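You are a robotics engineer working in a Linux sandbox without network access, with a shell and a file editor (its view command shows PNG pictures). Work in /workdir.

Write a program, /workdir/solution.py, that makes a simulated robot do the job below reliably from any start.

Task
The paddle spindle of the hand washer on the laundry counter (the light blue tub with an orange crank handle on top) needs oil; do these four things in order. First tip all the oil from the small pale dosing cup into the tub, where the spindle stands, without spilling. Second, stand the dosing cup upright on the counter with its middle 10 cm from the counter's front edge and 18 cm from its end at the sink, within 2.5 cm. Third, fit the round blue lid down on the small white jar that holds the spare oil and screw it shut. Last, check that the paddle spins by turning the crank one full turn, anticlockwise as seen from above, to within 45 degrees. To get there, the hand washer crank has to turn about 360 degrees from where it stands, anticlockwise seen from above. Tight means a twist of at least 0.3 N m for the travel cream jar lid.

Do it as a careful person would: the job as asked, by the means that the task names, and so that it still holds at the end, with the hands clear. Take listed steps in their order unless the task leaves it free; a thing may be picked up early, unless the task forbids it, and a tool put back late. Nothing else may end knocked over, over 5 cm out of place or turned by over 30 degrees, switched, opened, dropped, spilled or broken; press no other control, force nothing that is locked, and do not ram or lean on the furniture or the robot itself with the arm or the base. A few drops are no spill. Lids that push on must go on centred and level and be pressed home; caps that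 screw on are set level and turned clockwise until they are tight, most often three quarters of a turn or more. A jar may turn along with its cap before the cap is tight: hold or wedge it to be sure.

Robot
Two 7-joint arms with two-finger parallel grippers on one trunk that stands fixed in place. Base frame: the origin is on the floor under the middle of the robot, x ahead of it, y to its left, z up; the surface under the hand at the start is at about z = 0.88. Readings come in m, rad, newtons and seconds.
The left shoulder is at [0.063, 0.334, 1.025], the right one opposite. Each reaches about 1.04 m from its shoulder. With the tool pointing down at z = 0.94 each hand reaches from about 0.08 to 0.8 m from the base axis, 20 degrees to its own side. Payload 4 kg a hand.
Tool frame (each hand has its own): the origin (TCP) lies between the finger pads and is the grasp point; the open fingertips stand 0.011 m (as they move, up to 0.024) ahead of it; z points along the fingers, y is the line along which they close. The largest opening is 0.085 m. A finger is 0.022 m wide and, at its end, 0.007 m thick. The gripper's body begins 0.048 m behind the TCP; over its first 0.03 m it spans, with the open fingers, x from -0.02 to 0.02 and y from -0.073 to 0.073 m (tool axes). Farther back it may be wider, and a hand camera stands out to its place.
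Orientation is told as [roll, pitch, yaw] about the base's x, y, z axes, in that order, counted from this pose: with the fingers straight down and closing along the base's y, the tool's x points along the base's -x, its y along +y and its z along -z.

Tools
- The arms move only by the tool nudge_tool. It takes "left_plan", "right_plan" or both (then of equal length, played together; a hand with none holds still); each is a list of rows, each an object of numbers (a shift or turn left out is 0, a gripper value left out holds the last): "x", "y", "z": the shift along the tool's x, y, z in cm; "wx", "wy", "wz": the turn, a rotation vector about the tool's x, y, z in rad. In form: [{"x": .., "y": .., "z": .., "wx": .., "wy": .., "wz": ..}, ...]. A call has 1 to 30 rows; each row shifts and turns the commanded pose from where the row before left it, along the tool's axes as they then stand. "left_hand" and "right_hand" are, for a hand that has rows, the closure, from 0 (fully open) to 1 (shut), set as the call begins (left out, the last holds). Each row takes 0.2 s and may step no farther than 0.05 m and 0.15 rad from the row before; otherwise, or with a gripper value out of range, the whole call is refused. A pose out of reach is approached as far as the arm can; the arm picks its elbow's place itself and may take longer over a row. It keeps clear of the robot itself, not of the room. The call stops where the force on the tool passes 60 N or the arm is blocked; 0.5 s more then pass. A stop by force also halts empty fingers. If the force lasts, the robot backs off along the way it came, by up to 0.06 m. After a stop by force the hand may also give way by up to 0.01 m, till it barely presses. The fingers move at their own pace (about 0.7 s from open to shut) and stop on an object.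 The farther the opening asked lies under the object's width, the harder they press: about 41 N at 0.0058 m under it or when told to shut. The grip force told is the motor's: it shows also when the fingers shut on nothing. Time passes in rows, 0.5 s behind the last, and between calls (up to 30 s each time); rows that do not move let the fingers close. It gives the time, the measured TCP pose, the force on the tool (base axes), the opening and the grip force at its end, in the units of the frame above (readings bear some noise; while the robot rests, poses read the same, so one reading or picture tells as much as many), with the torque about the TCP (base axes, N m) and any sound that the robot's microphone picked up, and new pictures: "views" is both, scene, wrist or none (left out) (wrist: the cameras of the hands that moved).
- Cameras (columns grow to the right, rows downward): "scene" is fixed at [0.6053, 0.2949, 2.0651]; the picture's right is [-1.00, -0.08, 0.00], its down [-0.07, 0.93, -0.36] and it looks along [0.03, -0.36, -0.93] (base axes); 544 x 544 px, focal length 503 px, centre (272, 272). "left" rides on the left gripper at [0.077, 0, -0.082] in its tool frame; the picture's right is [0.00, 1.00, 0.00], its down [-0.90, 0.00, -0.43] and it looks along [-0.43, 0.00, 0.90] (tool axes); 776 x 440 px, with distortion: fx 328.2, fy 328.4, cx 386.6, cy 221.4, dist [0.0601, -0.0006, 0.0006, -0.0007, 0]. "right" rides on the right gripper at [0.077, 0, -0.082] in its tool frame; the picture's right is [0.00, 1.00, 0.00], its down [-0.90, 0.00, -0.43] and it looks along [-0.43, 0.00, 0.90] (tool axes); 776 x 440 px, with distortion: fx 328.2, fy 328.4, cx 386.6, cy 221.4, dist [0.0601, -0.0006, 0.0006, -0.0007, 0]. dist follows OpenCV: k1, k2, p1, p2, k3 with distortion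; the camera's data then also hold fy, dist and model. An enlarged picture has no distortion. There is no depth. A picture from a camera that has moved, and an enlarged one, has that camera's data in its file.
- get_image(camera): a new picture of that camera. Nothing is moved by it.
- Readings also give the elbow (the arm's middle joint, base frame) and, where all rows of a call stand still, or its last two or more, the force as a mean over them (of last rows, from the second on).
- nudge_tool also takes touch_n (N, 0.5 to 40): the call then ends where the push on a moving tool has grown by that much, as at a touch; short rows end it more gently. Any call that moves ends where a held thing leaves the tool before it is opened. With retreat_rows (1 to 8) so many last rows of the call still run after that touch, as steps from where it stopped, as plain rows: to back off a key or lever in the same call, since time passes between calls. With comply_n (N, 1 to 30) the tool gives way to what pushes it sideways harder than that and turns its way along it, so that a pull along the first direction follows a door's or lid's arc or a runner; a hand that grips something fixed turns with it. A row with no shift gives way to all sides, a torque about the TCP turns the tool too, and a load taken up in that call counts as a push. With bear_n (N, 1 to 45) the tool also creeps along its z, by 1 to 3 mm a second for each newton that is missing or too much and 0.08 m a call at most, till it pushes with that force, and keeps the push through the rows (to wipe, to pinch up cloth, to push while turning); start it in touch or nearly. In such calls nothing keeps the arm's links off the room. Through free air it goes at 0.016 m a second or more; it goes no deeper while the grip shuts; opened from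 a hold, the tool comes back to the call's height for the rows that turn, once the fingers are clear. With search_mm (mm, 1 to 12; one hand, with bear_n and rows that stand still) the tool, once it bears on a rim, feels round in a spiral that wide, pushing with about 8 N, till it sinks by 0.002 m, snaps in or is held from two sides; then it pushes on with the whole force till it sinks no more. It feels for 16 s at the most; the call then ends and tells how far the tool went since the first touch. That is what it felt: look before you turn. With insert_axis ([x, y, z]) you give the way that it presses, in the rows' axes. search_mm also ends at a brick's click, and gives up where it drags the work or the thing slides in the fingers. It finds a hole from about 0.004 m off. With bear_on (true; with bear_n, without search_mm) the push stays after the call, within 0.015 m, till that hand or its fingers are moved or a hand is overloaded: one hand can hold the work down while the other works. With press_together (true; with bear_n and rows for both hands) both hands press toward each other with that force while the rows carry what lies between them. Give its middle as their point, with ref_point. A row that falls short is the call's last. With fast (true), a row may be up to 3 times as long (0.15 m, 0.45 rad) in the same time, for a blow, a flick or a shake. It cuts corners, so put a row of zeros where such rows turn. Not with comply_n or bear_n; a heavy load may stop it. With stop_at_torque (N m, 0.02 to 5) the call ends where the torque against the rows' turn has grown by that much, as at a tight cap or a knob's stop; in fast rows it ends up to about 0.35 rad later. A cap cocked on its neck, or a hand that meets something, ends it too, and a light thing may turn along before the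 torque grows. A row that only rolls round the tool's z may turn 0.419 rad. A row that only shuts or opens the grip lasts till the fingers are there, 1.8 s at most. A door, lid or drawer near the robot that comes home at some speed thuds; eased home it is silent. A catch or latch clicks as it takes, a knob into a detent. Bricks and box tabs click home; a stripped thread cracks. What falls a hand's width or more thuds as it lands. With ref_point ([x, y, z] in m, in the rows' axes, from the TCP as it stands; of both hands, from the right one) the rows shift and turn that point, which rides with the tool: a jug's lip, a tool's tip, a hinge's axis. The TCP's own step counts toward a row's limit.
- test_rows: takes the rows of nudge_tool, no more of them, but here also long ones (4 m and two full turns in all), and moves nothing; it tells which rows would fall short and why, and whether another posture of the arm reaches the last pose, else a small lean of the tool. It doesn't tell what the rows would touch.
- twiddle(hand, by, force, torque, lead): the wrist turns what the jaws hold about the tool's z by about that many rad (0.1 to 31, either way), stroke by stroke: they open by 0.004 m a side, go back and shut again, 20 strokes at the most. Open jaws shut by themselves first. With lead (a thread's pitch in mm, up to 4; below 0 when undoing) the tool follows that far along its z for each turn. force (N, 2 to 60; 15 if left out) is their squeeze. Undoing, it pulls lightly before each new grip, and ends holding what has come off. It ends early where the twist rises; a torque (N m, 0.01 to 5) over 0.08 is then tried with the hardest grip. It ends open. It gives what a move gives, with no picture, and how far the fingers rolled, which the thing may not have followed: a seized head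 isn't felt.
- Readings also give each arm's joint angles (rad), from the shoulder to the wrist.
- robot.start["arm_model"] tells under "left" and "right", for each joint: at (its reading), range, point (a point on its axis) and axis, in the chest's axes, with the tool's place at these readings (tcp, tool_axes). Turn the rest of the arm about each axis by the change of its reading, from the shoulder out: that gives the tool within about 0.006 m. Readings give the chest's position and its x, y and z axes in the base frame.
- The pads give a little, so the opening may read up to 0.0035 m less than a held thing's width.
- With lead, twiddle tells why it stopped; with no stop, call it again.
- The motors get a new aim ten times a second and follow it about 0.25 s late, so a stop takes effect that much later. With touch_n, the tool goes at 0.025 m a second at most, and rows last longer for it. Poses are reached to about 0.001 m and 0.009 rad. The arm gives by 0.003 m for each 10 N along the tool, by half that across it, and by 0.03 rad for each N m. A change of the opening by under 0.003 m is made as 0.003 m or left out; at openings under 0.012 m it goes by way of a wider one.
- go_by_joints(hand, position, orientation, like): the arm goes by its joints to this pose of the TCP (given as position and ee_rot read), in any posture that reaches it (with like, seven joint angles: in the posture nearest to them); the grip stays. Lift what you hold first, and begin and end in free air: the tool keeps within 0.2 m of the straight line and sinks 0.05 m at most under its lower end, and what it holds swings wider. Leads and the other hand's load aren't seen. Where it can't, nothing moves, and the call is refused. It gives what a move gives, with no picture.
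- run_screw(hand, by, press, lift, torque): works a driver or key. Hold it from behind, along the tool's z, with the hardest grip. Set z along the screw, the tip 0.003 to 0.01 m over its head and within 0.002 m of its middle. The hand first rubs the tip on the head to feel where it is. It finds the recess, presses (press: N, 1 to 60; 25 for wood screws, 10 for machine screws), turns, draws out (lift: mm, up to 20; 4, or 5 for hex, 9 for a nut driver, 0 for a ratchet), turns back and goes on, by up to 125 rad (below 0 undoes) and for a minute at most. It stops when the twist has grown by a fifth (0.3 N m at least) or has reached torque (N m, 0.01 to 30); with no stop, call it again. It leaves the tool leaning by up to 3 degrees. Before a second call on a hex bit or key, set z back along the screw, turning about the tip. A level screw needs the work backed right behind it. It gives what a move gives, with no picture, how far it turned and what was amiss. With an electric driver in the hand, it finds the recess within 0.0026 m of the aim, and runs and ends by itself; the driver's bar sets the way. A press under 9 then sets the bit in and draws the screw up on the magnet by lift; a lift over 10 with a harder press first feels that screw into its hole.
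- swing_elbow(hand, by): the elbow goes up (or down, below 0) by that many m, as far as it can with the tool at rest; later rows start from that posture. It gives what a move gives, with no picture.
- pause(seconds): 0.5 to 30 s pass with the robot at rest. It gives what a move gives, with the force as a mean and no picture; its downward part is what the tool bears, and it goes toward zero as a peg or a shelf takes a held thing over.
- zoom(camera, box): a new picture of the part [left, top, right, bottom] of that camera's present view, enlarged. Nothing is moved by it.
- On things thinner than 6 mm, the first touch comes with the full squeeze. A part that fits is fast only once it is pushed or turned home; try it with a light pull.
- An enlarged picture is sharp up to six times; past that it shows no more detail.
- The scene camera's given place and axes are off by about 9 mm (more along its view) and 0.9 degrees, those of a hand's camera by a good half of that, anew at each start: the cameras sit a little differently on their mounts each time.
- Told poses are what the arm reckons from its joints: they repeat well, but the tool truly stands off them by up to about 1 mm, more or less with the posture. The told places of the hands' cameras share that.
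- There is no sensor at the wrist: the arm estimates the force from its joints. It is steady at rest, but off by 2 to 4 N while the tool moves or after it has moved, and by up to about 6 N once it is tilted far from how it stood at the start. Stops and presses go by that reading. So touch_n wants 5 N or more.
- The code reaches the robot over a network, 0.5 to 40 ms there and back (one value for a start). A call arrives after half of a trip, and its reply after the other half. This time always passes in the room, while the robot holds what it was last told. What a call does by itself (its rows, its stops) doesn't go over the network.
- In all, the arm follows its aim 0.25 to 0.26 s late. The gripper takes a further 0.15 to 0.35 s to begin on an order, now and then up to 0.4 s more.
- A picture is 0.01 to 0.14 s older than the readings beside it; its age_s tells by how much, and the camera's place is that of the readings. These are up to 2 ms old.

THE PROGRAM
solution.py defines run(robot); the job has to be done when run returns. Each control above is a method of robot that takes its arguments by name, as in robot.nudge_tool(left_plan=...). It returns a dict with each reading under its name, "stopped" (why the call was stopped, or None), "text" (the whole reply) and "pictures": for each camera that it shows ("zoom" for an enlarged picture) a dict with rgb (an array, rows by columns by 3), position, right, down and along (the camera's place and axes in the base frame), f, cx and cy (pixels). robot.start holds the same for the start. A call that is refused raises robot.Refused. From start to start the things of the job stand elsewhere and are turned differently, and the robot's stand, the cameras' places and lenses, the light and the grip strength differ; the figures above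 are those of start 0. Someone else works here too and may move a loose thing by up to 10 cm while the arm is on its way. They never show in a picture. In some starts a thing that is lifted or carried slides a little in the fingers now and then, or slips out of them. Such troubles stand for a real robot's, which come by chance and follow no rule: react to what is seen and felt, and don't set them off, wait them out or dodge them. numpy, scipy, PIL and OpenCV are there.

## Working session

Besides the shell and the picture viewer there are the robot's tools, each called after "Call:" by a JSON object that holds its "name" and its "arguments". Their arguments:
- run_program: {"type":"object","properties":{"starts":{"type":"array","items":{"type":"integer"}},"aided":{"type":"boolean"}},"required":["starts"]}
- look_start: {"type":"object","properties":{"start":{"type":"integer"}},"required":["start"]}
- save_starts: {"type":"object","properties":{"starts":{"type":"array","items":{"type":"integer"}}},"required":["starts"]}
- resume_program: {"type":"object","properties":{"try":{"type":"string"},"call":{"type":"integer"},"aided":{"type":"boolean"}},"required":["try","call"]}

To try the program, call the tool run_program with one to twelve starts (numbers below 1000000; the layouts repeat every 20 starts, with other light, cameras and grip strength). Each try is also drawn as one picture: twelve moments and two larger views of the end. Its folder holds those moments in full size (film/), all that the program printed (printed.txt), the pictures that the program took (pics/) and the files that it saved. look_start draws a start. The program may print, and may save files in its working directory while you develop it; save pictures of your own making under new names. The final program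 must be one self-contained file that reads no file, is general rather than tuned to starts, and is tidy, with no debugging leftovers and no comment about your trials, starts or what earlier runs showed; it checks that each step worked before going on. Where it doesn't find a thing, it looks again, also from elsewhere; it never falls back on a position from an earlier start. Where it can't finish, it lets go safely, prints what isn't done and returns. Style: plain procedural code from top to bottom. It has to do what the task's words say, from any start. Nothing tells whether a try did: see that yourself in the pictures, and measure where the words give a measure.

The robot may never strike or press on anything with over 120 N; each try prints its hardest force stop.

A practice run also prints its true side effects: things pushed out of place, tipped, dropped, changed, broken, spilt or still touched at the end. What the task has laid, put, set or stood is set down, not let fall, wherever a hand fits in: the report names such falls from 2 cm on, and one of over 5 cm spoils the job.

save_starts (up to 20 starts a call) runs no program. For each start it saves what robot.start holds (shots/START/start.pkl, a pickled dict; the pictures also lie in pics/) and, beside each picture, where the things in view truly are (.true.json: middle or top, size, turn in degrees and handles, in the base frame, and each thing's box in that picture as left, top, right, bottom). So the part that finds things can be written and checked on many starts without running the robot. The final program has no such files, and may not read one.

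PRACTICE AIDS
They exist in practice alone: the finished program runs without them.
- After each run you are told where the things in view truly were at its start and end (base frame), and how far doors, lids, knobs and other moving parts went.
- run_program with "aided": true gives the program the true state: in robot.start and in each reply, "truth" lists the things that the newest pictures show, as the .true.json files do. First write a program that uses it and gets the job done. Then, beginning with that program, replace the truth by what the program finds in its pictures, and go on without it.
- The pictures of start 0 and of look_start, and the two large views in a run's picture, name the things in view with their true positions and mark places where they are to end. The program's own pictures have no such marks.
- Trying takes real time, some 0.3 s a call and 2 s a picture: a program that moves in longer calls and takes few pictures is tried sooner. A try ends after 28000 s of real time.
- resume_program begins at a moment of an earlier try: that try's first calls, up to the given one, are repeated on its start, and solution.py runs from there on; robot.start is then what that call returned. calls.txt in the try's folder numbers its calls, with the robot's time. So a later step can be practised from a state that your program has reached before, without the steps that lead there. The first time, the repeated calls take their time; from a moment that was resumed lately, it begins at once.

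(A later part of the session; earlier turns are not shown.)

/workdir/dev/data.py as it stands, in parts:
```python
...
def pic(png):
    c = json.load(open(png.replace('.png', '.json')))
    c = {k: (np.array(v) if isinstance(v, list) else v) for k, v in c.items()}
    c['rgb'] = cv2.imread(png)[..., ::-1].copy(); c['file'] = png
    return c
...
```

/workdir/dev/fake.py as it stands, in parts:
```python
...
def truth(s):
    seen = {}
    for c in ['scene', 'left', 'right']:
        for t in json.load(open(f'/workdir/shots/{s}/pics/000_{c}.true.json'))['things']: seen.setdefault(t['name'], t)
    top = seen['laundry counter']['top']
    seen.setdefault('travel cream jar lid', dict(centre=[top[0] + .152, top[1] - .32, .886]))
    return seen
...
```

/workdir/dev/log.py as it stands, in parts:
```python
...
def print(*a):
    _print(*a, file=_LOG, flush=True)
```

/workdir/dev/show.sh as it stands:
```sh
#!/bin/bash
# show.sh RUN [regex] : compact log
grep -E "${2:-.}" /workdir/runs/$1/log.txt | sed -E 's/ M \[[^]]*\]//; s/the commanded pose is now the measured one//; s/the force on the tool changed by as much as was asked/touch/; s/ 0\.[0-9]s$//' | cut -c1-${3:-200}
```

Call:
{"name": "run_program", "arguments": {"starts": [100,101,102,103,104,105,107,110,112,114,117], "aided": true}}

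```text
start 100: the program ran to its end; ended at 266 s after 114 calls; force stops 0; side effects: none; picture: runs/055_start100/film.png
truly, at the start (base frame, m): dosing cup middle [0.375, -0.196, 0.908], turned -148.0 degrees; hand washer middle [0.714, -0.296, 0.98], turned 69.0 degrees; laundry counter top [0.478, 0.33, 0.88], turned -90.0 degrees; travel cream jar middle [0.38, 0.288, 0.903], turned 11.0 degrees; hand washer crank middle [0.739, -0.305, 1.028], turned to -0.0 degrees (shut 0.0, open 360.0); blue sock middle [0.478, 0.035, 0.883], its own corners [[0.527, 0.111, 0.883], [0.469, 0.134, 0.883], [0.4, -0.032, 0.883], [0.456, -0.079, 0.883]], 100% lying open; scouring sponge middle [0.45, -0.37, 0.896]
truly, at the end (base frame, m): dosing cup middle [0.43, -0.238, 0.908], turned -144.0 degrees; hand washer middle [0.711, -0.297, 0.98], turned 70.0 degrees; laundry counter top [0.478, 0.33, 0.88], turned -90.0 degrees; travel cream jar middle [0.383, 0.287, 0.903], turned 5.0 degrees; hand washer crank middle [0.736, -0.305, 1.028], turned to 361.6 degrees (shut 0.0, open 360.0); green flannel middle [0.487, 0.503, 0.883], its own corners [[0.624, 0.361, 0.886], [0.631, 0.621, 0.888], [0.367, 0.635, 0.883], [0.359, 0.375, 0.883]], 100% lying open; travel cream jar lid middle [0.383, 0.287, 0.924], turned -164.0 degrees; red sock middle [0.586, 0.254, 0.883], its own corners [[0.607, 0.342, 0.883], [0.544, 0.344, 0.883], [0.536, 0.165, 0.883], [0.605, 0.139, 0.883]], 100% lying open; canvas shoe middle [0.75, 0.43, 0.943], turned 98.0 degrees; mould remover spray trigger middle [0.917, -0.05, 1.105], turned to -0.0 degrees (shut 0.0, open 20.0); washing powder tub middle [0.44, 0.78, 0.924], turned -90.0 degrees
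truly, parts that move: hand washer crank turns from 0 (shut) to 360 (open) degrees: -0 at the start, -0.4 to 361.7 on the way, 361.6 at the end; tap spout turns from 0 (shut) to 60 (open) degrees: 0 at the start, 0 to 0 on the way, 0 at the end; hot tap turns from 0 (shut) to 85 (open) degrees: 0 at the start, 0 to 0 on the way, 0 at the end; mould remover spray trigger turns from 0 (shut) to 20 (open) degrees: -0 at the start, -0 to -0 on the way, -0 at the end
Done: pour the oil into the tub.
Done: stand the cup at its place.
Done: screw the lid on the jar.
Done: turn the crank once.

start 101: the program ran to its end; ended at 264 s after 113 calls; force stops 0; side effects: none; picture: runs/055_start101/film.png
truly, at the start (base frame, m): dosing cup middle [0.399, -0.189, 0.908], turned -79.0 degrees; hand washer middle [0.618, -0.17, 0.98], turned -90.0 degrees; laundry counter top [0.378, 0.38, 0.88], turned -90.0 degrees; travel cream jar middle [0.269, 0.353, 0.903], turned 125.0 degrees; hand washer crank middle [0.591, -0.17, 1.028], turned to -0.0 degrees (shut 0.0, open 360.0); blue sock middle [0.378, 0.085, 0.883], its own corners [[0.428, 0.161, 0.883], [0.369, 0.184, 0.883], [0.3, 0.018, 0.883], [0.356, -0.029, 0.883]], 100% lying open; scouring sponge middle [0.35, -0.32, 0.896]; red sock middle [0.486, 0.304, 0.883], its own corners [[0.507, 0.392, 0.883], [0.444, 0.394, 0.883], [0.436, 0.214, 0.883], [0.505, 0.189, 0.883]], 100% lying open; travel cream jar lid middle [0.53, 0.06, 0.886], turned 90.0 degrees; laundry soap bar middle [0.61, 0.17, 0.893], turned 90.0 degrees
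truly, at the end (base frame, m): dosing cup middle [0.33, -0.189, 0.908], turned -144.0 degrees; hand washer middle [0.617, -0.17, 0.98], turned -90.0 degrees; laundry counter top [0.378, 0.38, 0.88], turned -90.0 degrees; travel cream jar middle [0.271, 0.351, 0.903], turned 94.0 degrees; hand washer crank middle [0.591, -0.17, 1.028], turned to 358.9 degrees (shut 0.0, open 360.0); canvas shoe middle [0.65, 0.48, 0.943], turned 98.0 degrees; red sock middle [0.486, 0.304, 0.883], its own corners [[0.507, 0.392, 0.883], [0.444, 0.394, 0.883], [0.436, 0.214, 0.883], [0.505, 0.189, 0.883]], 100% lying open; green flannel middle [0.387, 0.553, 0.883], its own corners [[0.525, 0.411, 0.886], [0.531, 0.67, 0.888], [0.267, 0.684, 0.883], [0.259, 0.424, 0.883]], 100% lying open; travel cream jar lid middle [0.271, 0.351, 0.924], turned -176.0 degrees; laundry soap bar middle [0.61, 0.17, 0.893], turned 90.0 degrees; mould remover spray trigger middle [0.817, 0.0, 1.105], turned to -0.0 degrees (shut 0.0, open 20.0); scrubbing brush middle [0.73, 0.167, 0.922], turned 95.0 degrees; mould remover spray middle [0.78, 0.0, 1.015], turned -180.0 degrees
truly, parts that move: hand washer crank turns from 0 (shut) to 360 (open) degrees: -0 at the start, -0.3 to 358.9 on the way, 358.9 at the end; mould remover spray trigger turns from 0 (shut) to 20 (open) degrees: -0 at the start, -0 to -0 on the way, -0 at the end; tap spout turns from 0 (shut) to 60 (open) degrees: 0 at the start, 0 to 0 on the way, 0 at the end
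Done: pour the oil into the tub.
Done: stand the cup at its place.
Done: screw the lid on the jar.
Done: turn the crank once.

start 102: the program ran to its end; ended at 271 s after 112 calls; force stops 0; side effects: none; picture: runs/055_start102/film.png
truly, at the start (base frame, m): dosing cup middle [0.27, 0.146, 0.908], turned -26.0 degrees; hand washer middle [0.609, -0.237, 0.98], turned -80.0 degrees; laundry counter top [0.378, 0.38, 0.88], turned -90.0 degrees; travel cream jar middle [0.286, 0.26, 0.903], turned -67.0 degrees; hand washer crank middle [0.582, -0.241, 1.028], turned to -0.0 degrees (shut 0.0, open 360.0); blue sock middle [0.378, 0.085, 0.883], its own corners [[0.428, 0.161, 0.883], [0.369, 0.184, 0.883], [0.3, 0.018, 0.883], [0.356, -0.029, 0.883]], 100% lying open; scouring sponge middle [0.35, -0.32, 0.896]; travel cream jar lid middle [0.53, 0.06, 0.886], turned 90.0 degrees; red sock middle [0.486, 0.304, 0.883], its own corners [[0.507, 0.392, 0.883], [0.444, 0.394, 0.883], [0.436, 0.214, 0.883], [0.505, 0.189, 0.883]], 100% lying open; laundry soap bar middle [0.61, 0.17, 0.893], turned 90.0 degrees
truly, at the end (base frame, m): dosing cup middle [0.332, -0.189, 0.908], turned -167.0 degrees; hand washer middle [0.614, -0.236, 0.98], turned -78.0 degrees; laundry counter top [0.378, 0.38, 0.88], turned -90.0 degrees; travel cream jar middle [0.288, 0.256, 0.903], turned -91.0 degrees; hand washer crank middle [0.588, -0.24, 1.028], turned to 357.9 degrees (shut 0.0, open 360.0); canvas shoe middle [0.65, 0.48, 0.943], turned 98.0 degrees; red sock middle [0.486, 0.304, 0.883], its own corners [[0.507, 0.392, 0.883], [0.444, 0.394, 0.883], [0.436, 0.214, 0.883], [0.505, 0.189, 0.883]], 100% lying open; green flannel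 middle [0.387, 0.553, 0.883], its own corners [[0.525, 0.411, 0.886], [0.531, 0.67, 0.888], [0.267, 0.684, 0.883], [0.259, 0.424, 0.883]], 100% lying open; travel cream jar lid middle [0.288, 0.256, 0.924], turned 177.0 degrees; laundry soap bar middle [0.61, 0.17, 0.893], turned 90.0 degrees; scrubbing brush middle [0.73, 0.167, 0.922], turned 95.0 degrees; mould remover spray trigger middle [0.817, 0.0, 1.105], turned to -0.0 degrees (shut 0.0, open 20.0); scouring sponge middle [0.35, -0.32, 0.896]
truly, parts that move: hand washer crank turns from 0 (shut) to 360 (open) degrees: -0 at the start, -0.5 to 357.9 on the way, 357.9 at the end; mould remover spray trigger turns from 0 (shut) to 20 (open) degrees: -0 at the start, -0 to -0 on the way, -0 at the end; tap spout turns from 0 (shut) to 60 (open) degrees: 0 at the start, 0 to 0 on the way, 0 at the end; top middle laundry counter drawer slides from 0 (shut) to 380 (open) mm: 0 at the start, 0 to 0 on the way, 0 at the end
Done: pour the oil into the tub.
Done: stand the cup at its place.
Done: screw the lid on the jar.
Done: turn the crank once.

start 103: the program ran to its end; ended at 255 s after 108 calls; force stops 0; side effects: none; picture: runs/055_start103/film.png
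truly, at the start (base frame, m): dosing cup middle [0.309, -0.059, 0.908], turned 78.0 degrees; hand washer middle [0.636, -0.228, 0.98], turned 83.0 degrees; laundry counter top [0.428, 0.38, 0.88], turned -90.0 degrees; travel cream jar middle [0.352, 0.262, 0.903], turned -123.0 degrees; hand washer crank middle [0.662, -0.231, 1.028], turned to -0.0 degrees (shut 0.0, open 360.0); blue sock middle [0.428, 0.085, 0.883], its own corners [[0.477, 0.161, 0.883], [0.419, 0.184, 0.883], [0.35, 0.018, 0.883], [0.406, -0.029, 0.883]], 100% lying open; scouring sponge middle [0.4, -0.32, 0.896]; travel cream jar lid middle [0.58, 0.06, 0.886], turned 90.0 degrees; red sock middle [0.536, 0.304, 0.883], its own corners [[0.557, 0.392, 0.883], [0.494, 0.394, 0.883], [0.486, 0.215, 0.883], [0.555, 0.189, 0.883]], 100% lying open
truly, at the end (base frame, m): dosing cup middle [0.379, -0.188, 0.908], turned 93.0 degrees; hand washer middle [0.631, -0.233, 0.98], turned 85.0 degrees; laundry counter top [0.428, 0.38, 0.88], turned -90.0 degrees; travel cream jar middle [0.355, 0.263, 0.903], turned -128.0 degrees; hand washer crank middle [0.658, -0.234, 1.028], turned to 362.2 degrees (shut 0.0, open 360.0); red sock middle [0.536, 0.304, 0.883], its own corners [[0.557, 0.392, 0.883], [0.494, 0.394, 0.883], [0.486, 0.215, 0.883], [0.555, 0.189, 0.883]], 100% lying open; green flannel middle [0.437, 0.553, 0.883], its own corners [[0.574, 0.411, 0.886], [0.581, 0.671, 0.888], [0.317, 0.685, 0.883], [0.309, 0.425, 0.883]], 100% lying open; travel cream jar lid middle [0.355, 0.263, 0.924], turned -172.0 degrees; canvas shoe middle [0.7, 0.48, 0.943], turned 98.0 degrees; laundry soap bar middle [0.66, 0.17, 0.893], turned 90.0 degrees; blue sock middle [0.428, 0.085, 0.883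], its own corners [[0.477, 0.161, 0.883], [0.419, 0.184, 0.883], [0.35, 0.018, 0.883], [0.406, -0.029, 0.883]], 100% lying open; scouring sponge middle [0.4, -0.32, 0.896]
truly, parts that move: hand washer crank turns from 0 (shut) to 360 (open) degrees: -0 at the start, -0.4 to 362.2 on the way, 362.2 at the end; tap spout turns from 0 (shut) to 60 (open) degrees: 0 at the start, 0 to 0 on the way, 0 at the end; hot tap turns from 0 (shut) to 85 (open) degrees: 0 at the start, 0 to 0 on the way, 0 at the end
Done: pour the oil into the tub.
Done: stand the cup at its place.
Done: screw the lid on the jar.
Done: turn the crank once.

start 104: the program ran to its end; ended at 260 s after 112 calls; force stops 0; side effects: none; picture: runs/055_start104/film.png
truly, at the start (base frame, m): dosing cup middle [0.42, 0.136, 0.908], turned -113.0 degrees; hand washer middle [0.683, -0.243, 0.98], turned -180.0 degrees; laundry counter top [0.478, 0.38, 0.88], turned -90.0 degrees; travel cream jar middle [0.39, 0.346, 0.903], turned 146.0 degrees; hand washer crank middle [0.683, -0.216, 1.028], turned to -0.0 degrees (shut 0.0, open 360.0); blue sock middle [0.478, 0.085, 0.883], its own corners [[0.528, 0.161, 0.883], [0.469, 0.184, 0.883], [0.4, 0.018, 0.883], [0.456, -0.029, 0.883]], 100% lying open; scouring sponge middle [0.45, -0.32, 0.896]
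truly, at the end (base frame, m): dosing cup middle [0.43, -0.187, 0.908], turned -114.0 degrees; hand washer middle [0.683, -0.243, 0.98], turned -180.0 degrees; laundry counter top [0.478, 0.38, 0.88], turned -90.0 degrees; travel cream jar middle [0.393, 0.346, 0.903], turned 137.0 degrees; hand washer crank middle [0.683, -0.217, 1.028], turned to 359.8 degrees (shut 0.0, open 360.0); travel cream jar lid middle [0.393, 0.346, 0.924], turned -152.0 degrees; green flannel middle [0.487, 0.553, 0.883], its own corners [[0.625, 0.411, 0.886], [0.631, 0.67, 0.888], [0.367, 0.684, 0.883], [0.359, 0.424, 0.883]], 100% lying open; red sock middle [0.586, 0.304, 0.883], its own corners [[0.607, 0.392, 0.883], [0.544, 0.394, 0.883], [0.536, 0.214, 0.883], [0.605, 0.189, 0.883]], 100% lying open; canvas shoe middle [0.75, 0.48, 0.943], turned 98.0 degrees; laundry soap bar middle [0.71, 0.17, 0.893], turned 90.0 degrees; blue sock middle [0.478, 0.085, 0.883], its own corners [[0.528, 0.161, 0.883], [0.469, 0.184, 0.883], [0.4, 0.018, 0.883], [0.456, -0.029, 0.883]], 100% lying open; scouring sponge middle [0.45, -0.32, 0.896]
truly, parts that move: hand washer crank turns from 0 (shut) to 360 (open) degrees: -0 at the start, -0 to 359.8 on the way, 359.8 at the end; tap spout turns from 0 (shut) to 60 (open) degrees: 0 at the start, 0 to 0 on the way, 0 at the end; top middle laundry counter drawer slides from 0 (shut) to 380 (open) mm: 0 at the start, 0 to 0 on the way, 0 at the end; mould remover spray trigger turns from 0 (shut) to 20 (open) degrees: -0 at the start, -0 to -0 on the way, -0 at the end; hot tap turns from 0 (shut) to 85 (open) degrees: 0 at the start, 0 to 0 on the way, 0 at the end
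Done: pour the oil into the tub.
Done: stand the cup at its place.
Done: screw the lid on the jar.
Done: turn the crank once.

start 105: the program ran to its end; ended at 253 s after 109 calls; force stops 0; side effects: none; picture: runs/055_start105/film.png
truly, at the start (base frame, m): dosing cup middle [0.446, -0.186, 0.908], turned 148.0 degrees; hand washer middle [0.681, -0.194, 0.98], turned -7.0 degrees; laundry counter top [0.428, 0.38, 0.88], turned -90.0 degrees; travel cream jar middle [0.329, 0.25, 0.903], turned 108.0 degrees; hand washer crank middle [0.678, -0.221, 1.028], turned to 0.0 degrees (shut 0.0, open 360.0); blue sock middle [0.428, 0.085, 0.883], its own corners [[0.478, 0.161, 0.883], [0.419, 0.184, 0.883], [0.35, 0.018, 0.883], [0.406, -0.029, 0.883]], 100% lying open; scouring sponge middle [0.4, -0.32, 0.896]; travel cream jar lid middle [0.58, 0.06, 0.886], turned 90.0 degrees
truly, at the end (base frame, m): dosing cup middle [0.379, -0.189, 0.908], turned 142.0 degrees; hand washer middle [0.679, -0.194, 0.98], turned -7.0 degrees; laundry counter top [0.428, 0.38, 0.88], turned -90.0 degrees; travel cream jar middle [0.33, 0.25, 0.903], turned 104.0 degrees; hand washer crank middle [0.676, -0.22, 1.028], turned to 359.3 degrees (shut 0.0, open 360.0); red sock middle [0.536, 0.304, 0.883], its own corners [[0.557, 0.392, 0.883], [0.494, 0.394, 0.883], [0.486, 0.214, 0.883], [0.555, 0.189, 0.883]], 100% lying open; green flannel middle [0.437, 0.553, 0.883], its own corners [[0.575, 0.411, 0.886], [0.581, 0.67, 0.888], [0.317, 0.684, 0.883], [0.309, 0.424, 0.883]], 100% lying open; canvas shoe middle [0.7, 0.48, 0.943], turned 98.0 degrees; travel cream jar lid middle [0.33, 0.25, 0.925], turned -172.0 degrees; mould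 remover spray trigger middle [0.867, 0.0, 1.105], turned to -0.0 degrees (shut 0.0, open 20.0); laundry soap bar middle [0.66, 0.17, 0.893], turned 90.0 degrees; blue sock middle [0.428, 0.085, 0.883], its own corners [[0.478, 0.161, 0.883], [0.419, 0.184, 0.883], [0.35, 0.018, 0.883], [0.406, -0.029, 0.883]], 100% lying open; mould remover spray middle [0.83, 0.0, 1.015], turned -180.0 degrees
truly, parts that move: hand washer crank turns from 0 (shut) to 360 (open) degrees: 0 at the start, 0 to 359.4 on the way, 359.3 at the end; tap spout turns from 0 (shut) to 60 (open) degrees: 0 at the start, 0 to 0 on the way, 0 at the end; mould remover spray trigger turns from 0 (shut) to 20 (open) degrees: -0 at the start, -0 to -0 on the way, -0 at the end; top middle laundry counter drawer slides from 0 (shut) to 380 (open) mm: 0 at the start, 0 to 0 on the way, 0 at the end
Done: pour the oil into the tub.
Done: stand the cup at its place.
Done: screw the lid on the jar.
Done: turn the crank once.

start 107: the program ran to its end; ended at 277 s after 125 calls; force stops 0; side effects: none; picture: runs/055_start107/film.png
truly, at the start (base frame, m): dosing cup middle [0.491, -0.119, 0.908], turned 177.0 degrees; hand washer middle [0.72, -0.252, 0.98], turned -14.0 degrees; laundry counter top [0.428, 0.38, 0.88], turned -90.0 degrees; travel cream jar middle [0.378, 0.352, 0.903], turned -77.0 degrees; hand washer crank middle [0.713, -0.278, 1.028], turned to -0.0 degrees (shut 0.0, open 360.0); blue sock middle [0.428, 0.085, 0.883], its own corners [[0.477, 0.161, 0.883], [0.419, 0.184, 0.883], [0.35, 0.018, 0.883], [0.406, -0.029, 0.883]], 100% lying open; scouring sponge middle [0.4, -0.32, 0.896]; travel cream jar lid middle [0.58, 0.06, 0.886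], turned 90.0 degrees; red sock middle [0.536, 0.304, 0.883], its own corners [[0.557, 0.392, 0.883], [0.494, 0.394, 0.883], [0.486, 0.215, 0.883], [0.555, 0.189, 0.883]], 100% lying open
truly, at the end (base frame, m): dosing cup middle [0.379, -0.185, 0.908], turned 165.0 degrees; hand washer middle [0.719, -0.252, 0.98], turned -14.0 degrees; laundry counter top [0.428, 0.38, 0.88], turned -90.0 degrees; travel cream jar middle [0.38, 0.35, 0.903], turned -84.0 degrees; hand washer crank middle [0.714, -0.278, 1.028], turned to 363.2 degrees (shut 0.0, open 360.0); travel cream jar lid middle [0.38, 0.35, 0.924], turned -148.0 degrees; red sock middle [0.536, 0.304, 0.883], its own corners [[0.557, 0.392, 0.883], [0.494, 0.394, 0.883], [0.486, 0.215, 0.883], [0.555, 0.189, 0.883]], 100% lying open; green flannel middle [0.437, 0.553, 0.883], its own corners [[0.574, 0.411, 0.886], [0.581, 0.671, 0.888], [0.317, 0.685, 0.883], [0.309, 0.425, 0.883]], 100% lying open; canvas shoe middle [0.7, 0.48, 0.943], turned 98.0 degrees; laundry soap bar middle [0.66, 0.17, 0.893], turned 90.0 degrees; mould remover spray trigger middle [0.867, 0.0, 1.105], turned to -0.0 degrees (shut 0.0, open 20.0); blue sock middle [0.428, 0.085, 0.883], its own corners [[0.477, 0.161, 0.883], [0.419, 0.184, 0.883], [0.35, 0.018, 0.883], [0.406, -0.029, 0.883]], 100% lying open
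truly, parts that move: hand washer crank turns from 0 (shut) to 360 (open) degrees: -0 at the start, -0 to 363.2 on the way, 363.2 at the end; tap spout turns from 0 (shut) to 60 (open) degrees: 0 at the start, 0 to 0 on the way, 0 at the end; mould remover spray trigger turns from 0 (shut) to 20 (open) degrees: -0 at the start, -0 to -0 on the way, -0 at the end; top middle laundry counter drawer slides from 0 (shut) to 380 (open) mm: 0 at the start, 0 to 0 on the way, 0 at the end; hot tap turns from 0 (shut) to 85 (open) degrees: 0 at the start, 0 to 0 on the way, 0 at the end
Done: pour the oil into the tub.
Done: stand the cup at its place.
Once more: the lid slipped out of the fingers.
Done: screw the lid on the jar.
Done: turn the crank once.

start 110: the program ran to its end; ended at 223 s after 98 calls; force stops 0; side effects: window is still touched; picture: runs/055_start110/film.png
truly, at the start (base frame, m): dosing cup middle [0.307, -0.211, 0.908], turned -138.0 degrees; hand washer middle [0.677, -0.219, 0.98], turned 71.0 degrees; laundry counter top [0.428, 0.38, 0.88], turned -90.0 degrees; travel cream jar middle [0.344, 0.339, 0.903], turned 165.0 degrees; hand washer crank middle [0.702, -0.227, 1.028], turned to 0.0 degrees (shut 0.0, open 360.0); blue sock middle [0.428, 0.085, 0.883], its own corners [[0.478, 0.161, 0.883], [0.419, 0.184, 0.883], [0.35, 0.018, 0.883], [0.406, -0.029, 0.883]], 100% lying open; scouring sponge middle [0.4, -0.32, 0.896]; travel cream jar lid middle [0.58, 0.06, 0.886], turned 90.0 degrees
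truly, at the end (base frame, m): dosing cup middle [0.378, -0.181, 0.908], turned -133.0 degrees; hand washer middle [0.737, -0.228, 0.98], turned 72.0 degrees; laundry counter top [0.428, 0.38, 0.88], turned -90.0 degrees; travel cream jar middle [0.347, 0.339, 0.903], turned 161.0 degrees; hand washer crank middle [0.762, -0.236, 1.028], turned to -0.3 degrees (shut 0.0, open 360.0); travel cream jar lid middle [0.347, 0.339, 0.924], turned -156.0 degrees; mould remover spray middle [0.83, 0.0, 1.015], turned -180.0 degrees; red sock middle [0.536, 0.304, 0.883], its own corners [[0.557, 0.392, 0.883], [0.494, 0.394, 0.883], [0.486, 0.214, 0.883], [0.555, 0.189, 0.883]], 100% lying open; green flannel middle [0.437, 0.553, 0.883], its own corners [[0.575, 0.411, 0.886], [0.581, 0.67, 0.888], [0.317, 0.684, 0.883], [0.309, 0.424, 0.883]], 100% lying open; canvas shoe middle [0.7, 0.48, 0.943], turned 98.0 degrees; plug middle [0.829, -0.48, 0.873], turned -90.0 degrees; laundry soap bar middle [0.66, 0.17, 0.893], turned 90.0 degrees; tap spout middle [0.754, -0.7, 1.13], turned to 0.0 degrees (shut 0.0, open 60.0)
truly, parts that move: hand washer crank turns from 0 (shut) to 360 (open) degrees: 0 at the start, -0.3 to 0 on the way, -0.3 at the end; tap spout turns from 0 (shut) to 60 (open) degrees: 0 at the start, 0 to 0 on the way, 0 at the end; mould remover spray trigger turns from 0 (shut) to 20 (open) degrees: -0 at the start, -0 to -0 on the way, -0 at the end; right laundry counter door turns from 0 (shut) to 100 (open) degrees: 0 at the start, 0 to 0 on the way, 0 at the end
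Done: pour the oil into the tub.
Done: stand the cup at its place.
Done: screw the lid on the jar.
Stopped: the right arm was stopped: stopped in row 5 (right hand): the arm was blocked (hand on something outside); the commanded pose is now the measured one. Not done: turn the crank once.

start 112: the program ran to its end; ended at 254 s after 108 calls; force stops 0; side effects: none; picture: runs/055_start112/film.png
truly, at the start (base frame, m): dosing cup middle [0.461, 0.0, 0.908], turned -19.0 degrees; hand washer middle [0.736, -0.18, 0.98], turned -150.0 degrees; laundry counter top [0.478, 0.43, 0.88], turned -90.0 degrees; travel cream jar middle [0.386, 0.382, 0.903], turned 106.0 degrees; hand washer crank middle [0.723, -0.157, 1.028], turned to -0.0 degrees (shut 0.0, open 360.0); scouring sponge middle [0.45, -0.27, 0.896]; blue sock middle [0.478, 0.135, 0.883], its own corners [[0.528, 0.211, 0.883], [0.469, 0.234, 0.883], [0.4, 0.068, 0.883], [0.456, 0.023, 0.881]], 100% lying open
truly, at the end (base frame, m): dosing cup middle [0.43, -0.139, 0.908], turned -29.0 degrees; hand washer middle [0.735, -0.176, 0.98], turned -150.0 degrees; laundry counter top [0.478, 0.43, 0.88], turned -90.0 degrees; travel cream jar middle [0.388, 0.382, 0.903], turned 101.0 degrees; hand washer crank middle [0.722, -0.153, 1.028], turned to 360.7 degrees (shut 0.0, open 360.0); travel cream jar lid middle [0.388, 0.382, 0.924], turned -156.0 degrees; red sock middle [0.586, 0.354, 0.883], its own corners [[0.607, 0.442, 0.883], [0.544, 0.444, 0.883], [0.536, 0.264, 0.883], [0.605, 0.239, 0.883]], 100% lying open; green flannel middle [0.487, 0.603, 0.883], its own corners [[0.625, 0.461, 0.886], [0.631, 0.72, 0.888], [0.367, 0.734, 0.883], [0.359,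 0.474, 0.883]], 100% lying open; canvas shoe middle [0.75, 0.53, 0.943], turned 98.0 degrees; laundry soap bar middle [0.71, 0.22, 0.893], turned 90.0 degrees; mould remover spray trigger middle [0.917, 0.05, 1.105], turned to -0.0 degrees (shut 0.0, open 20.0); blue sock middle [0.478, 0.135, 0.883], its own corners [[0.528, 0.211, 0.883], [0.469, 0.234, 0.883], [0.4, 0.068, 0.883], [0.456, 0.021, 0.883]], 100% lying open
truly, parts that move: hand washer crank turns from 0 (shut) to 360 (open) degrees: -0 at the start, -0 to 360.7 on the way, 360.7 at the end; tap spout turns from 0 (shut) to 60 (open) degrees: 0 at the start, 0 to 0 on the way, 0 at the end; mould remover spray trigger turns from 0 (shut) to 20 (open) degrees: -0 at the start, -0 to -0 on the way, -0 at the end; top middle laundry counter drawer slides from 0 (shut) to 380 (open) mm: 0 at the start, 0 to 0 on the way, 0 at the end; hot tap turns from 0 (shut) to 85 (open) degrees: 0 at the start, 0 to 0 on the way, 0 at the end
Done: pour the oil into the tub.
Done: stand the cup at its place.
Done: screw the lid on the jar.
Done: turn the crank once.

start 114: the program ran to its end; ended at 256 s after 108 calls; force stops 0; side effects: none; picture: runs/055_start114/film.png
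truly, at the start (base frame, m): dosing cup middle [0.336, 0.062, 0.908], turned 25.0 degrees; hand washer middle [0.621, -0.263, 0.98], turned -86.0 degrees; laundry counter top [0.428, 0.33, 0.88], turned -90.0 degrees; travel cream jar middle [0.318, 0.185, 0.903], turned -114.0 degrees; hand washer crank middle [0.594, -0.265, 1.028], turned to 0.0 degrees (shut 0.0, open 360.0); blue sock middle [0.428, 0.035, 0.883], its own corners [[0.477, 0.111, 0.883], [0.419, 0.134, 0.883], [0.35, -0.032, 0.883], [0.406, -0.079, 0.883]], 100% lying open; scouring sponge middle [0.4, -0.37, 0.896]; travel cream jar lid middle [0.58, 0.01, 0.886], turned 90.0 degrees; red sock middle [0.536, 0.254, 0.883], its own corners [[0.557, 0.342, 0.883], [0.494, 0.344, 0.883], [0.486, 0.165, 0.883], [0.555, 0.139, 0.883]], 100% lying open
truly, at the end (base frame, m): dosing cup middle [0.379, -0.236, 0.908], turned -77.0 degrees; hand washer middle [0.62, -0.261, 0.98], turned -85.0 degrees; laundry counter top [0.428, 0.33, 0.88], turned -90.0 degrees; travel cream jar middle [0.321, 0.184, 0.903], turned -118.0 degrees; hand washer crank middle [0.593, -0.264, 1.028], turned to 360.7 degrees (shut 0.0, open 360.0); green flannel middle [0.437, 0.503, 0.883], its own corners [[0.574, 0.361, 0.886], [0.581, 0.621, 0.888], [0.317, 0.635, 0.883], [0.309, 0.375, 0.883]], 100% lying open; canvas shoe middle [0.7, 0.43, 0.943], turned 98.0 degrees; red sock middle [0.536, 0.254, 0.883], its own corners [[0.557, 0.342, 0.883], [0.494, 0.344, 0.883], [0.486, 0.165, 0.883], [0.555, 0.139, 0.883]], 100% lying open; travel cream jar lid middle [0.321, 0.184, 0.924], turned 180.0 degrees; laundry soap bar middle [0.66, 0.12, 0.893], turned 90.0 degrees; scouring sponge middle [0.4, -0.37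, 0.896]
truly, parts that move: hand washer crank turns from 0 (shut) to 360 (open) degrees: 0 at the start, -1 to 360.7 on the way, 360.7 at the end; top middle laundry counter drawer slides from 0 (shut) to 380 (open) mm: 0 at the start, 0 to 0 on the way, 0 at the end; mould remover spray trigger turns from 0 (shut) to 20 (open) degrees: -0 at the start, -0 to -0 on the way, -0 at the end; tap spout turns from 0 (shut) to 60 (open) degrees: 0 at the start, 0 to 0 on the way, 0 at the end; right laundry counter door turns from 0 (shut) to 100 (open) degrees: 0 at the start, 0 to 0 on the way, 0 at the end
Done: pour the oil into the tub.
Done: stand the cup at its place.
Done: screw the lid on the jar.
Done: turn the crank once.

start 117: the program ran to its end; ended at 250 s after 108 calls; force stops 0; side effects: none; picture: runs/055_start117/film.png
truly, at the start (base frame, m): dosing cup middle [0.469, -0.09, 0.908], turned -83.0 degrees; hand washer middle [0.686, -0.176, 0.98], turned -89.0 degrees; laundry counter top [0.378, 0.38, 0.88], turned -90.0 degrees; travel cream jar middle [0.293, 0.273, 0.903], turned 123.0 degrees; hand washer crank middle [0.659, -0.176, 1.028], turned to -0.0 degrees (shut 0.0, open 360.0); blue sock middle [0.378, 0.085, 0.883], its own corners [[0.427, 0.161, 0.883], [0.369, 0.184, 0.883], [0.3, 0.018, 0.883], [0.356, -0.029, 0.883]], 100% lying open; scouring sponge middle [0.35, -0.32, 0.896]; travel cream jar lid middle [0.53, 0.06, 0.886], turned 90.0 degrees; red sock middle [0.486, 0.304, 0.883], its own corners [[0.507, 0.392, 0.883], [0.444, 0.394, 0.883], [0.436, 0.215, 0.883], [0.505, 0.189, 0.883]], 100% lying open; laundry soap bar middle [0.61, 0.17, 0.893], turned 90.0 degrees
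truly, at the end (base frame, m): dosing cup middle [0.33, -0.19, 0.908], turned -101.0 degrees; hand washer middle [0.686, -0.175, 0.98], turned -88.0 degrees; laundry counter top [0.378, 0.38, 0.88], turned -90.0 degrees; travel cream jar middle [0.295, 0.272, 0.903], turned 116.0 degrees; hand washer crank middle [0.66, -0.176, 1.028], turned to 359.2 degrees (shut 0.0, open 360.0); canvas shoe middle [0.65, 0.48, 0.943], turned 98.0 degrees; red sock middle [0.486, 0.304, 0.883], its own corners [[0.507, 0.392, 0.883], [0.444, 0.394, 0.883], [0.436, 0.215, 0.883], [0.505, 0.189, 0.883]], 100% lying open; green flannel middle [0.387, 0.553, 0.883], its own corners [[0.524, 0.411, 0.886], [0.531, 0.671, 0.888], [0.267, 0.685, 0.883], [0.259, 0.425, 0.883]], 100% lying open; mould remover spray trigger middle [0.817, 0.0, 1.105], turned to -0.0 degrees (shut 0.0, open 20.0); travel cream jar lid middle [0.295, 0.272, 0.924], turned -171.0 degrees; laundry soap bar middle [0.61, 0.17, 0.893], turned 90.0 degrees; mould remover spray middle [0.78, 0.0, 1.015], turned -180.0 degrees; scrubbing brush middle [0.73, 0.167, 0.922], turned 95.0 degrees
truly, parts that move: hand washer crank turns from 0 (shut) to 360 (open) degrees: -0 at the start, -0.6 to 359.2 on the way, 359.2 at the end; mould remover spray trigger turns from 0 (shut) to 20 (open) degrees: -0 at the start, -0 to -0 on the way, -0 at the end; tap spout turns from 0 (shut) to 60 (open) degrees: 0 at the start, 0 to 0 on the way, 0 at the end
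Done: pour the oil into the tub.
Done: stand the cup at its place.
Done: screw the lid on the jar.
Done: turn the crank once.
```

```bash
cd /workdir/dev; ./show.sh 055_start110 "MOVED|find_washer|find_ring tub|look_at|turn_crank|let_go|plan_pour" 230 | tail -30; for s in 100 101 102 103 104 105 107 112 114 117; do echo == $s; ./show.sh 055_start$s "MOVED" 150 | grep -v -E "jar lid|dosing cup"; done
```

```text
  > find_ring tub [ 0.744 -0.227  1.04 ] ERR [0. 3.]
  > find_washer True crank 339.0 bridge 163.0 TRUE 342 162.0
  > plan_pour [1.15, 1.16, 1.16, 1.16, 1.17, 1.16]
   MOVED dosing cup [0.419, 0.151, 1.209] -> [0.624, -0.131, 1.211] 4
  > find_ring tub [ 0.7435 -0.2305  1.04  ] ERR [-0.5 -0.5]
   MOVED dosing cup [0.625, -0.129, 1.21] -> [0.72, -0.175, 1.156] 4
   MOVED dosing cup [0.72, -0.175, 1.156] -> [0.731, -0.183, 1.159] 75
   MOVED dosing cup [0.731, -0.183, 1.159] -> [0.744, -0.163, 1.147] 123
   MOVED dosing cup [0.744, -0.163, 1.148] -> [0.72, -0.177, 1.155] 4
   MOVED dosing cup [0.72, -0.177, 1.155] -> [0.626, -0.128, 1.21] 4
   MOVED dosing cup [0.627, -0.129, 1.21] -> [0.377, -0.185, 0.941] 5
   MOVED dosing cup [0.377, -0.185, 0.941] -> [0.378, -0.184, 0.914] 5
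   MOVED dosing cup [0.378, -0.184, 0.914] -> [0.378, -0.181, 0.908] 0
   MOVED travel cream jar lid [0.58, 0.06, 0.886] -> [0.382, 0.291, 0.963] 1
   MOVED travel cream jar lid [0.383, 0.291, 0.963] -> [0.343, 0.34, 0.94] 1
   MOVED travel cream jar lid [0.343, 0.34, 0.94] -> [0.344, 0.34, 0.928] 0
85 turn_crank:806 r t201.7 [0.344, 0.3315, 1.0017] q [1.3,0.6,0.2,1.8,0.2,-0.3,-0.3] F [-0.3, 0.4, 0.8] w 0.0605 0.0 {right: 1, right_hand: 0.294} 
88 look_at_washer:560 r t210.2 [0.6755, -0.2393, 1.2998] q [0.1,0.4,-0.0,0.7,0.0,1.4,0.0] F [-1.6, 0.5, 0.9] w 0.0605 0.0 {right: 8} 
89 look_at_washer:561 r t210.9 [0.6752, -0.2394, 1.3001] q [0.1,0.4,-0.0,0.7,0.0,1.4,0.0] F [-1.7, 0.2, 1.0] w 0.0605 0.1 {right: 1, views: wrist} 
  > find_ring tub [ 0.744 -0.227  1.04 ] ERR [0. 3.]
  > find_washer True crank 339.0 bridge 163.0 TRUE 342 162.0
90 turn_crank:817 r t212.5 [0.7991, -0.2404, 1.2015] q [0.4,0.6,0.2,0.8,0.3,1.1,-0.6] F [-9.1, 6.8, 2.7] w 0.0632 2.8 {right: 5} 
91 turn_crank:817 r t213.8 [0.8035, -0.2519, 1.1985] q [0.4,0.6,0.2,0.8,0.3,1.1,-0.6] F [-9.6, 6.3, 1.3] w 0.0636 1.9 {right: 1} 
92 turn_crank:818 r t215.1 [0.8034, -0.2557, 1.1908] q [0.4,0.6,0.2,0.8,0.3,1.1,-0.7] F [-5.2, -1.2, -2.5] w 0.0612 0.1 {right: 14, touch_n: 8} stopped in row 3 (right hand): touch; the commanded pose now lies on the row's line, a
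93 turn_crank:827 r t215.8 [0.8034, -0.2557, 1.1909] q [0.4,0.6,0.2,0.8,0.3,1.1,-0.7] F [-5.3, -1.1, -2.5] w 0.0612 0.1 {right: 1, right_hand: 0.294} 
94 turn_crank:828 r t217.8 [0.7989, -0.2559, 1.1966] q [0.3,0.8,0.2,0.3,0.3,1.5,-0.5] F [-4.0, 1.0, 2.4] w 0.0609 0.0 {right: 5} stops so far: 1 | stopped in row 5 (right hand): the arm was blocked (hand on something outside); 
95 let_go:845 l t218.7 [0.4994, 0.4198, 1.1601] q [-0.0,0.3,0.3,1.1,-0.1,1.7,-0.7] F [-0.1, 0.4, 0.1] w 0.0853 0.0 {left: 1, left_hand: 0.0} stops so far: 1
96 let_go:847 l t219.8 [0.4997, 0.4194, 1.2209] q [-0.1,0.4,0.3,0.8,-0.1,1.9,-0.7] F [-0.1, 1.5, 0.6] w 0.0853 0.1 {left: 3} stops so far: 1
97 let_go:845 r t221.6 [0.7984, -0.2592, 1.1913] q [0.3,0.8,0.2,0.3,0.3,1.5,-0.5] F [-6.5, -2.7, -2.6] w 0.0843 0.0 {right: 1, right_hand: 0.0} stops so far: 1
98 let_go:847 r t222.9 [0.7986, -0.2587, 1.1939] q [0.3,0.9,0.2,0.0,0.2,1.7,-0.4] F [-17.3, -4.2, -14.9] w 0.0833 0.1 {right: 2} right hand out of reach, approached as far as the arm can: row 2 (row 2: joint 4 at its end (1 is at 
== 100
== 101
== 102
== 103
   MOVED hand washer [0.637, -0.222, 0.98] -> [0.63, -0.222, 0.98] 0
   MOVED hand washer [0.63, -0.222, 0.98] -> [0.628, -0.231, 0.98] 0
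== 104
== 105
== 107
== 112
== 114
== 117
```

View /workdir/runs/055_start110/film.png

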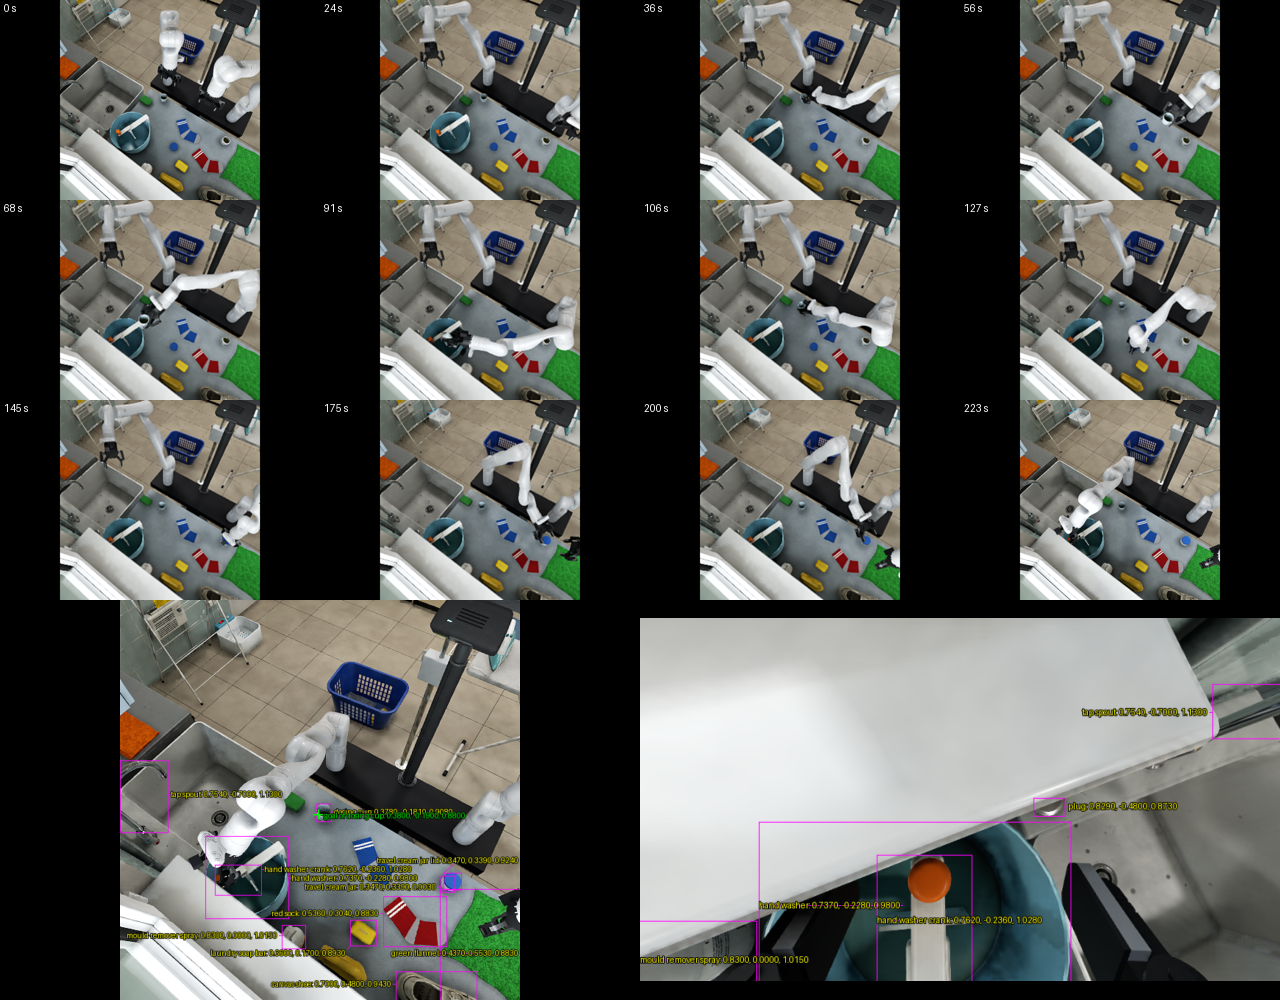

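```bash
cd /workdir/dev; ./show.sh 055_start110 "." 170 | head -32; python - <<'E'
import json
names={}
for l in open('../runs/055_start110/truth.jsonl'):
    for t in json.loads(l)['truth'] or []: names[t['name']]=t
for k,t in names.items():
    if 'wind' in k or 'sill' in k or 'counter' in k: print(t)
print(list(names))
E
ls ../runs/055_start110/pics | grep right.png
```

```text
1 survey:576 l t3.3 [0.3999, 0.2, 1.2203] q [0.5,0.1,0.2,1.1,-0.0,1.9,1.2] F [-1.4, 0.1, 0.0] w 0.0853 0.1 {left: 13, right: 13} 
1 survey:576 r t3.3 [0.3602, -0.2, 1.25] q [0.4,0.1,0.0,1.1,-0.0,2.0,1.2] F [-1.5, 1.2, 1.2] w 0.0853 0.0 {left: 13, right: 13} 
2 survey:578 l t4.1 [0.4001, 0.1998, 1.2204] q [0.5,0.1,0.2,1.1,-0.0,1.9,1.2] F [-0.6, 0.3, 0.4] w 0.0853 0.1 {left: 1, right: 1, views: wrist} 
2 survey:578 r t4.1 [0.3602, -0.1999, 1.2499] q [0.4,0.1,0.0,1.1,-0.0,2.0,1.2] F [-1.3, 1.0, 0.9] w 0.0853 0.0 {left: 1, right: 1, views: wrist} 
3 survey:576 l t6.7 [0.5206, 0.1802, 1.1499] q [0.5,0.4,0.4,1.0,-0.2,1.8,0.2] F [-2.1, 0.0, 0.2] w 0.0853 0.0 {left: 10, right: 10} 
3 survey:576 r t6.7 [0.4499, -0.1801, 1.2507] q [0.5,0.3,0.2,0.8,-0.1,2.0,0.0] F [-1.3, 0.3, 1.5] w 0.0853 0.0 {left: 10, right: 10} 
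4 survey:578 l t7.4 [0.5202, 0.1801, 1.15] q [0.5,0.4,0.4,1.0,-0.2,1.8,0.2] F [-2.1, 0.8, -0.5] w 0.0853 0.0 {left: 1, right: 1, views: wrist} 
4 survey:578 r t7.4 [0.4502, -0.1802, 1.2502] q [0.5,0.3,0.2,0.8,-0.1,2.0,0.0] F [-1.2, 0.1, 1.5] w 0.0853 0.0 {left: 1, right: 1, views: wrist} 
5 survey:576 l t9.7 [0.4004, 0.2401, 1.1196] q [0.7,-0.2,0.3,1.9,0.2,1.0,-0.3] F [-1.3, 0.2, 1.3] w 0.0853 0.0 {left: 4, right: 4} 
5 survey:576 r t9.7 [0.4004, -0.1197, 1.2494] q [0.6,-0.1,0.0,1.4,-0.0,1.4,0.1] F [-0.3, 0.9, 1.0] w 0.0853 0.1 {left: 4, right: 4} 
6 survey:578 l t11.2 [0.4004, 0.2401, 1.1196] q [0.7,-0.2,0.3,1.9,0.2,1.0,-0.3] F [-1.2, 0.3, 1.3] w 0.0853 0.1 {left: 1, right: 1, views: wrist} 
6 survey:578 r t11.2 [0.4004, -0.1197, 1.2495] q [0.6,-0.1,0.0,1.4,-0.0,1.4,0.1] F [-0.3, 0.9, 0.9] w 0.0853 0.1 {left: 1, right: 1, views: wrist} 
7 survey:576 l t12.7 [0.4604, 0.0998, 1.2202] q [0.8,-0.2,0.2,1.8,0.1,0.7,-0.1] F [-1.1, 1.5, 0.4] w 0.0853 0.2 {left: 5, right: 5} 
7 survey:576 r t12.7 [0.4598, -0.2705, 1.28] q [0.4,-0.2,0.2,1.5,0.1,1.1,-0.0] F [-2.5, 2.4, 2.0] w 0.0853 0.1 {left: 5, right: 5} 
8 survey:578 l t13.4 [0.46, 0.1004, 1.2199] q [0.8,-0.2,0.2,1.8,0.1,0.7,-0.1] F [-1.7, 1.4, -0.5] w 0.0853 0.0 {left: 1, right: 1, views: wrist} 
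8 survey:578 r t13.4 [0.4597, -0.2705, 1.2799] q [0.4,-0.2,0.2,1.5,0.1,1.1,-0.0] F [-2.5, 2.2, 2.0] w 0.0853 0.2 {left: 1, right: 1, views: wrist} 
9 survey:576 l t15.5 [0.3793, 0.3405, 1.2] q [0.6,-0.3,0.5,1.6,0.2,1.4,-0.2] F [-1.3, -0.9, 0.4] w 0.0853 0.1 {left: 7, right: 7} 
9 survey:576 r t15.5 [0.3001, -0.2999, 1.1992] q [0.4,-0.4,0.1,1.7,0.1,1.5,-0.3] F [-0.7, 0.6, 2.3] w 0.0853 0.1 {left: 7, right: 7} 
10 survey:578 l t16.2 [0.3796, 0.3401, 1.1999] q [0.6,-0.3,0.5,1.6,0.2,1.4,-0.2] F [-1.1, -0.2, 1.1] w 0.0853 0.0 {left: 1, right: 1, views: wrist} 
10 survey:578 r t16.2 [0.3003, -0.2998, 1.1992] q [0.4,-0.4,0.1,1.7,0.1,1.5,-0.3] F [-0.8, 0.7, 2.2] w 0.0853 0.1 {left: 1, right: 1, views: wrist} 
  > tie_points 989 2.0s
  > calibrate True {'left': array([ 0.0023, -0.0357, -0.0978, -0.0014,  0.0001, -0.0056]), 'right': array([-0.002 , -0.0372, -0.0973, -0.0058,  0.0041, -0.0045])} 2.4s
  > find_ring cup [ 0.308 -0.21   0.935] ERR [1. 1.] 1.0s
  > find_ring jar [0.346 0.338 0.927] ERR [ 2. -1.] 1.1s
  > find_ring lid [0.58  0.062 0.892] ERR [0. 2.]
  > find_ring tub [ 0.684 -0.221  1.04 ] ERR [0. 0.]
  > find_washer True crank 341.0 bridge 161.0 TRUE 342 161.0
  > find_counter True [ 0.2762 -0.366  -0.    ] -0.5 TRUE [ 0.28 -0.37]
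  > find_cloth None
11 survey:589 r t24.0 [0.4499, -0.5, 1.249] q [1.3,-0.8,1.2,1.4,0.2,1.3,0.8] F [-1.3, 0.8, 3.1] w 0.0853 0.1 {right: 7} 
12 straighten:272 l t27.3 [0.5809, 0.1003, 1.2386] q [0.7,0.3,0.5,0.9,-0.2,1.5,0.1] F [-0.7, 0.8, 0.2] w 0.0853 0.0 {left: 14} 
13 straighten:276 l t29.0 [0.5798, 0.1002, 1.2402] q [0.4,0.3,0.1,0.9,-0.0,1.5,0.0] F [-0.4, 0.2, 1.0] w 0.0853 0.0 {hand: left, position: [0.58, 0.1, 1.24], orientation:
{'name': 'laundry counter', 'top': [0.428, 0.38, 0.88], 'size': [1.4, 0.24], 'yaw': -90.0}
['dosing cup', 'hand washer', 'laundry counter', 'travel cream jar', 'hand washer crank', 'blue sock', 'scouring sponge', 'travel cream jar lid', 'red sock', 'laundry soap bar', 'scrubbing brush', 'mould remover spray', 'canvas shoe', 'green flannel', 'tap spout', 'mould remover spray trigger']
000_right.png
002_right.png
005_right.png
007_right.png
010_right.png
012_right.png
031_right.png
035_right.png
039_right.png
109_right.png
114_right.png
```

```bash
cd /workdir/dev; ./show.sh 055_start110 "MOVED hand" 170; ls ../runs/055_start110/pics | grep left.png | head -8; python - <<'E'
import cv2, numpy as np, glob
from data import pic
def proj(P,p):
    d=p-P['position']; x,y=(d@P['right'])/(d@P['along']),(d@P['down'])/(d@P['along'])
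    r2=x*x+y*y; k=1+P['dist'][0]*r2+P['dist'][1]*r2*r2
    return int(P['cx']+P['f']*x*k), int(P['cy']+P['fy']*y*k)
ims=[]
L=sorted(glob.glob('../runs/055_start110/pics/*_left.png'))
for f in ['../runs/055_start110/pics/010_right.png','../runs/055_start110/pics/109_right.png',L[3],L[4]]:
    P=pic(f); im=P['rgb'][...,::-1].copy()
    for z,c in ((1.2,(0,0,255)),(1.17,(0,255,0))):
        for y in np.arange(-0.5,0.6,0.03):
            p=np.array([0.837,y,z])
            if (p-P['position'])@P['along']>0.05: cv2.circle(im,proj(P,p),2,c,-1)
    ims.append(im)
cv2.imwrite('/tmp/m.png',np.vstack([np.hstack(ims[:2]),np.hstack(ims[2:])]))
E
```

```text
   MOVED hand washer [0.677, -0.219, 0.98] -> [0.737, -0.228, 0.98] 0
000_left.png
002_left.png
005_left.png
007_left.png
010_left.png
012_left.png
022_left.png
027_left.png
```

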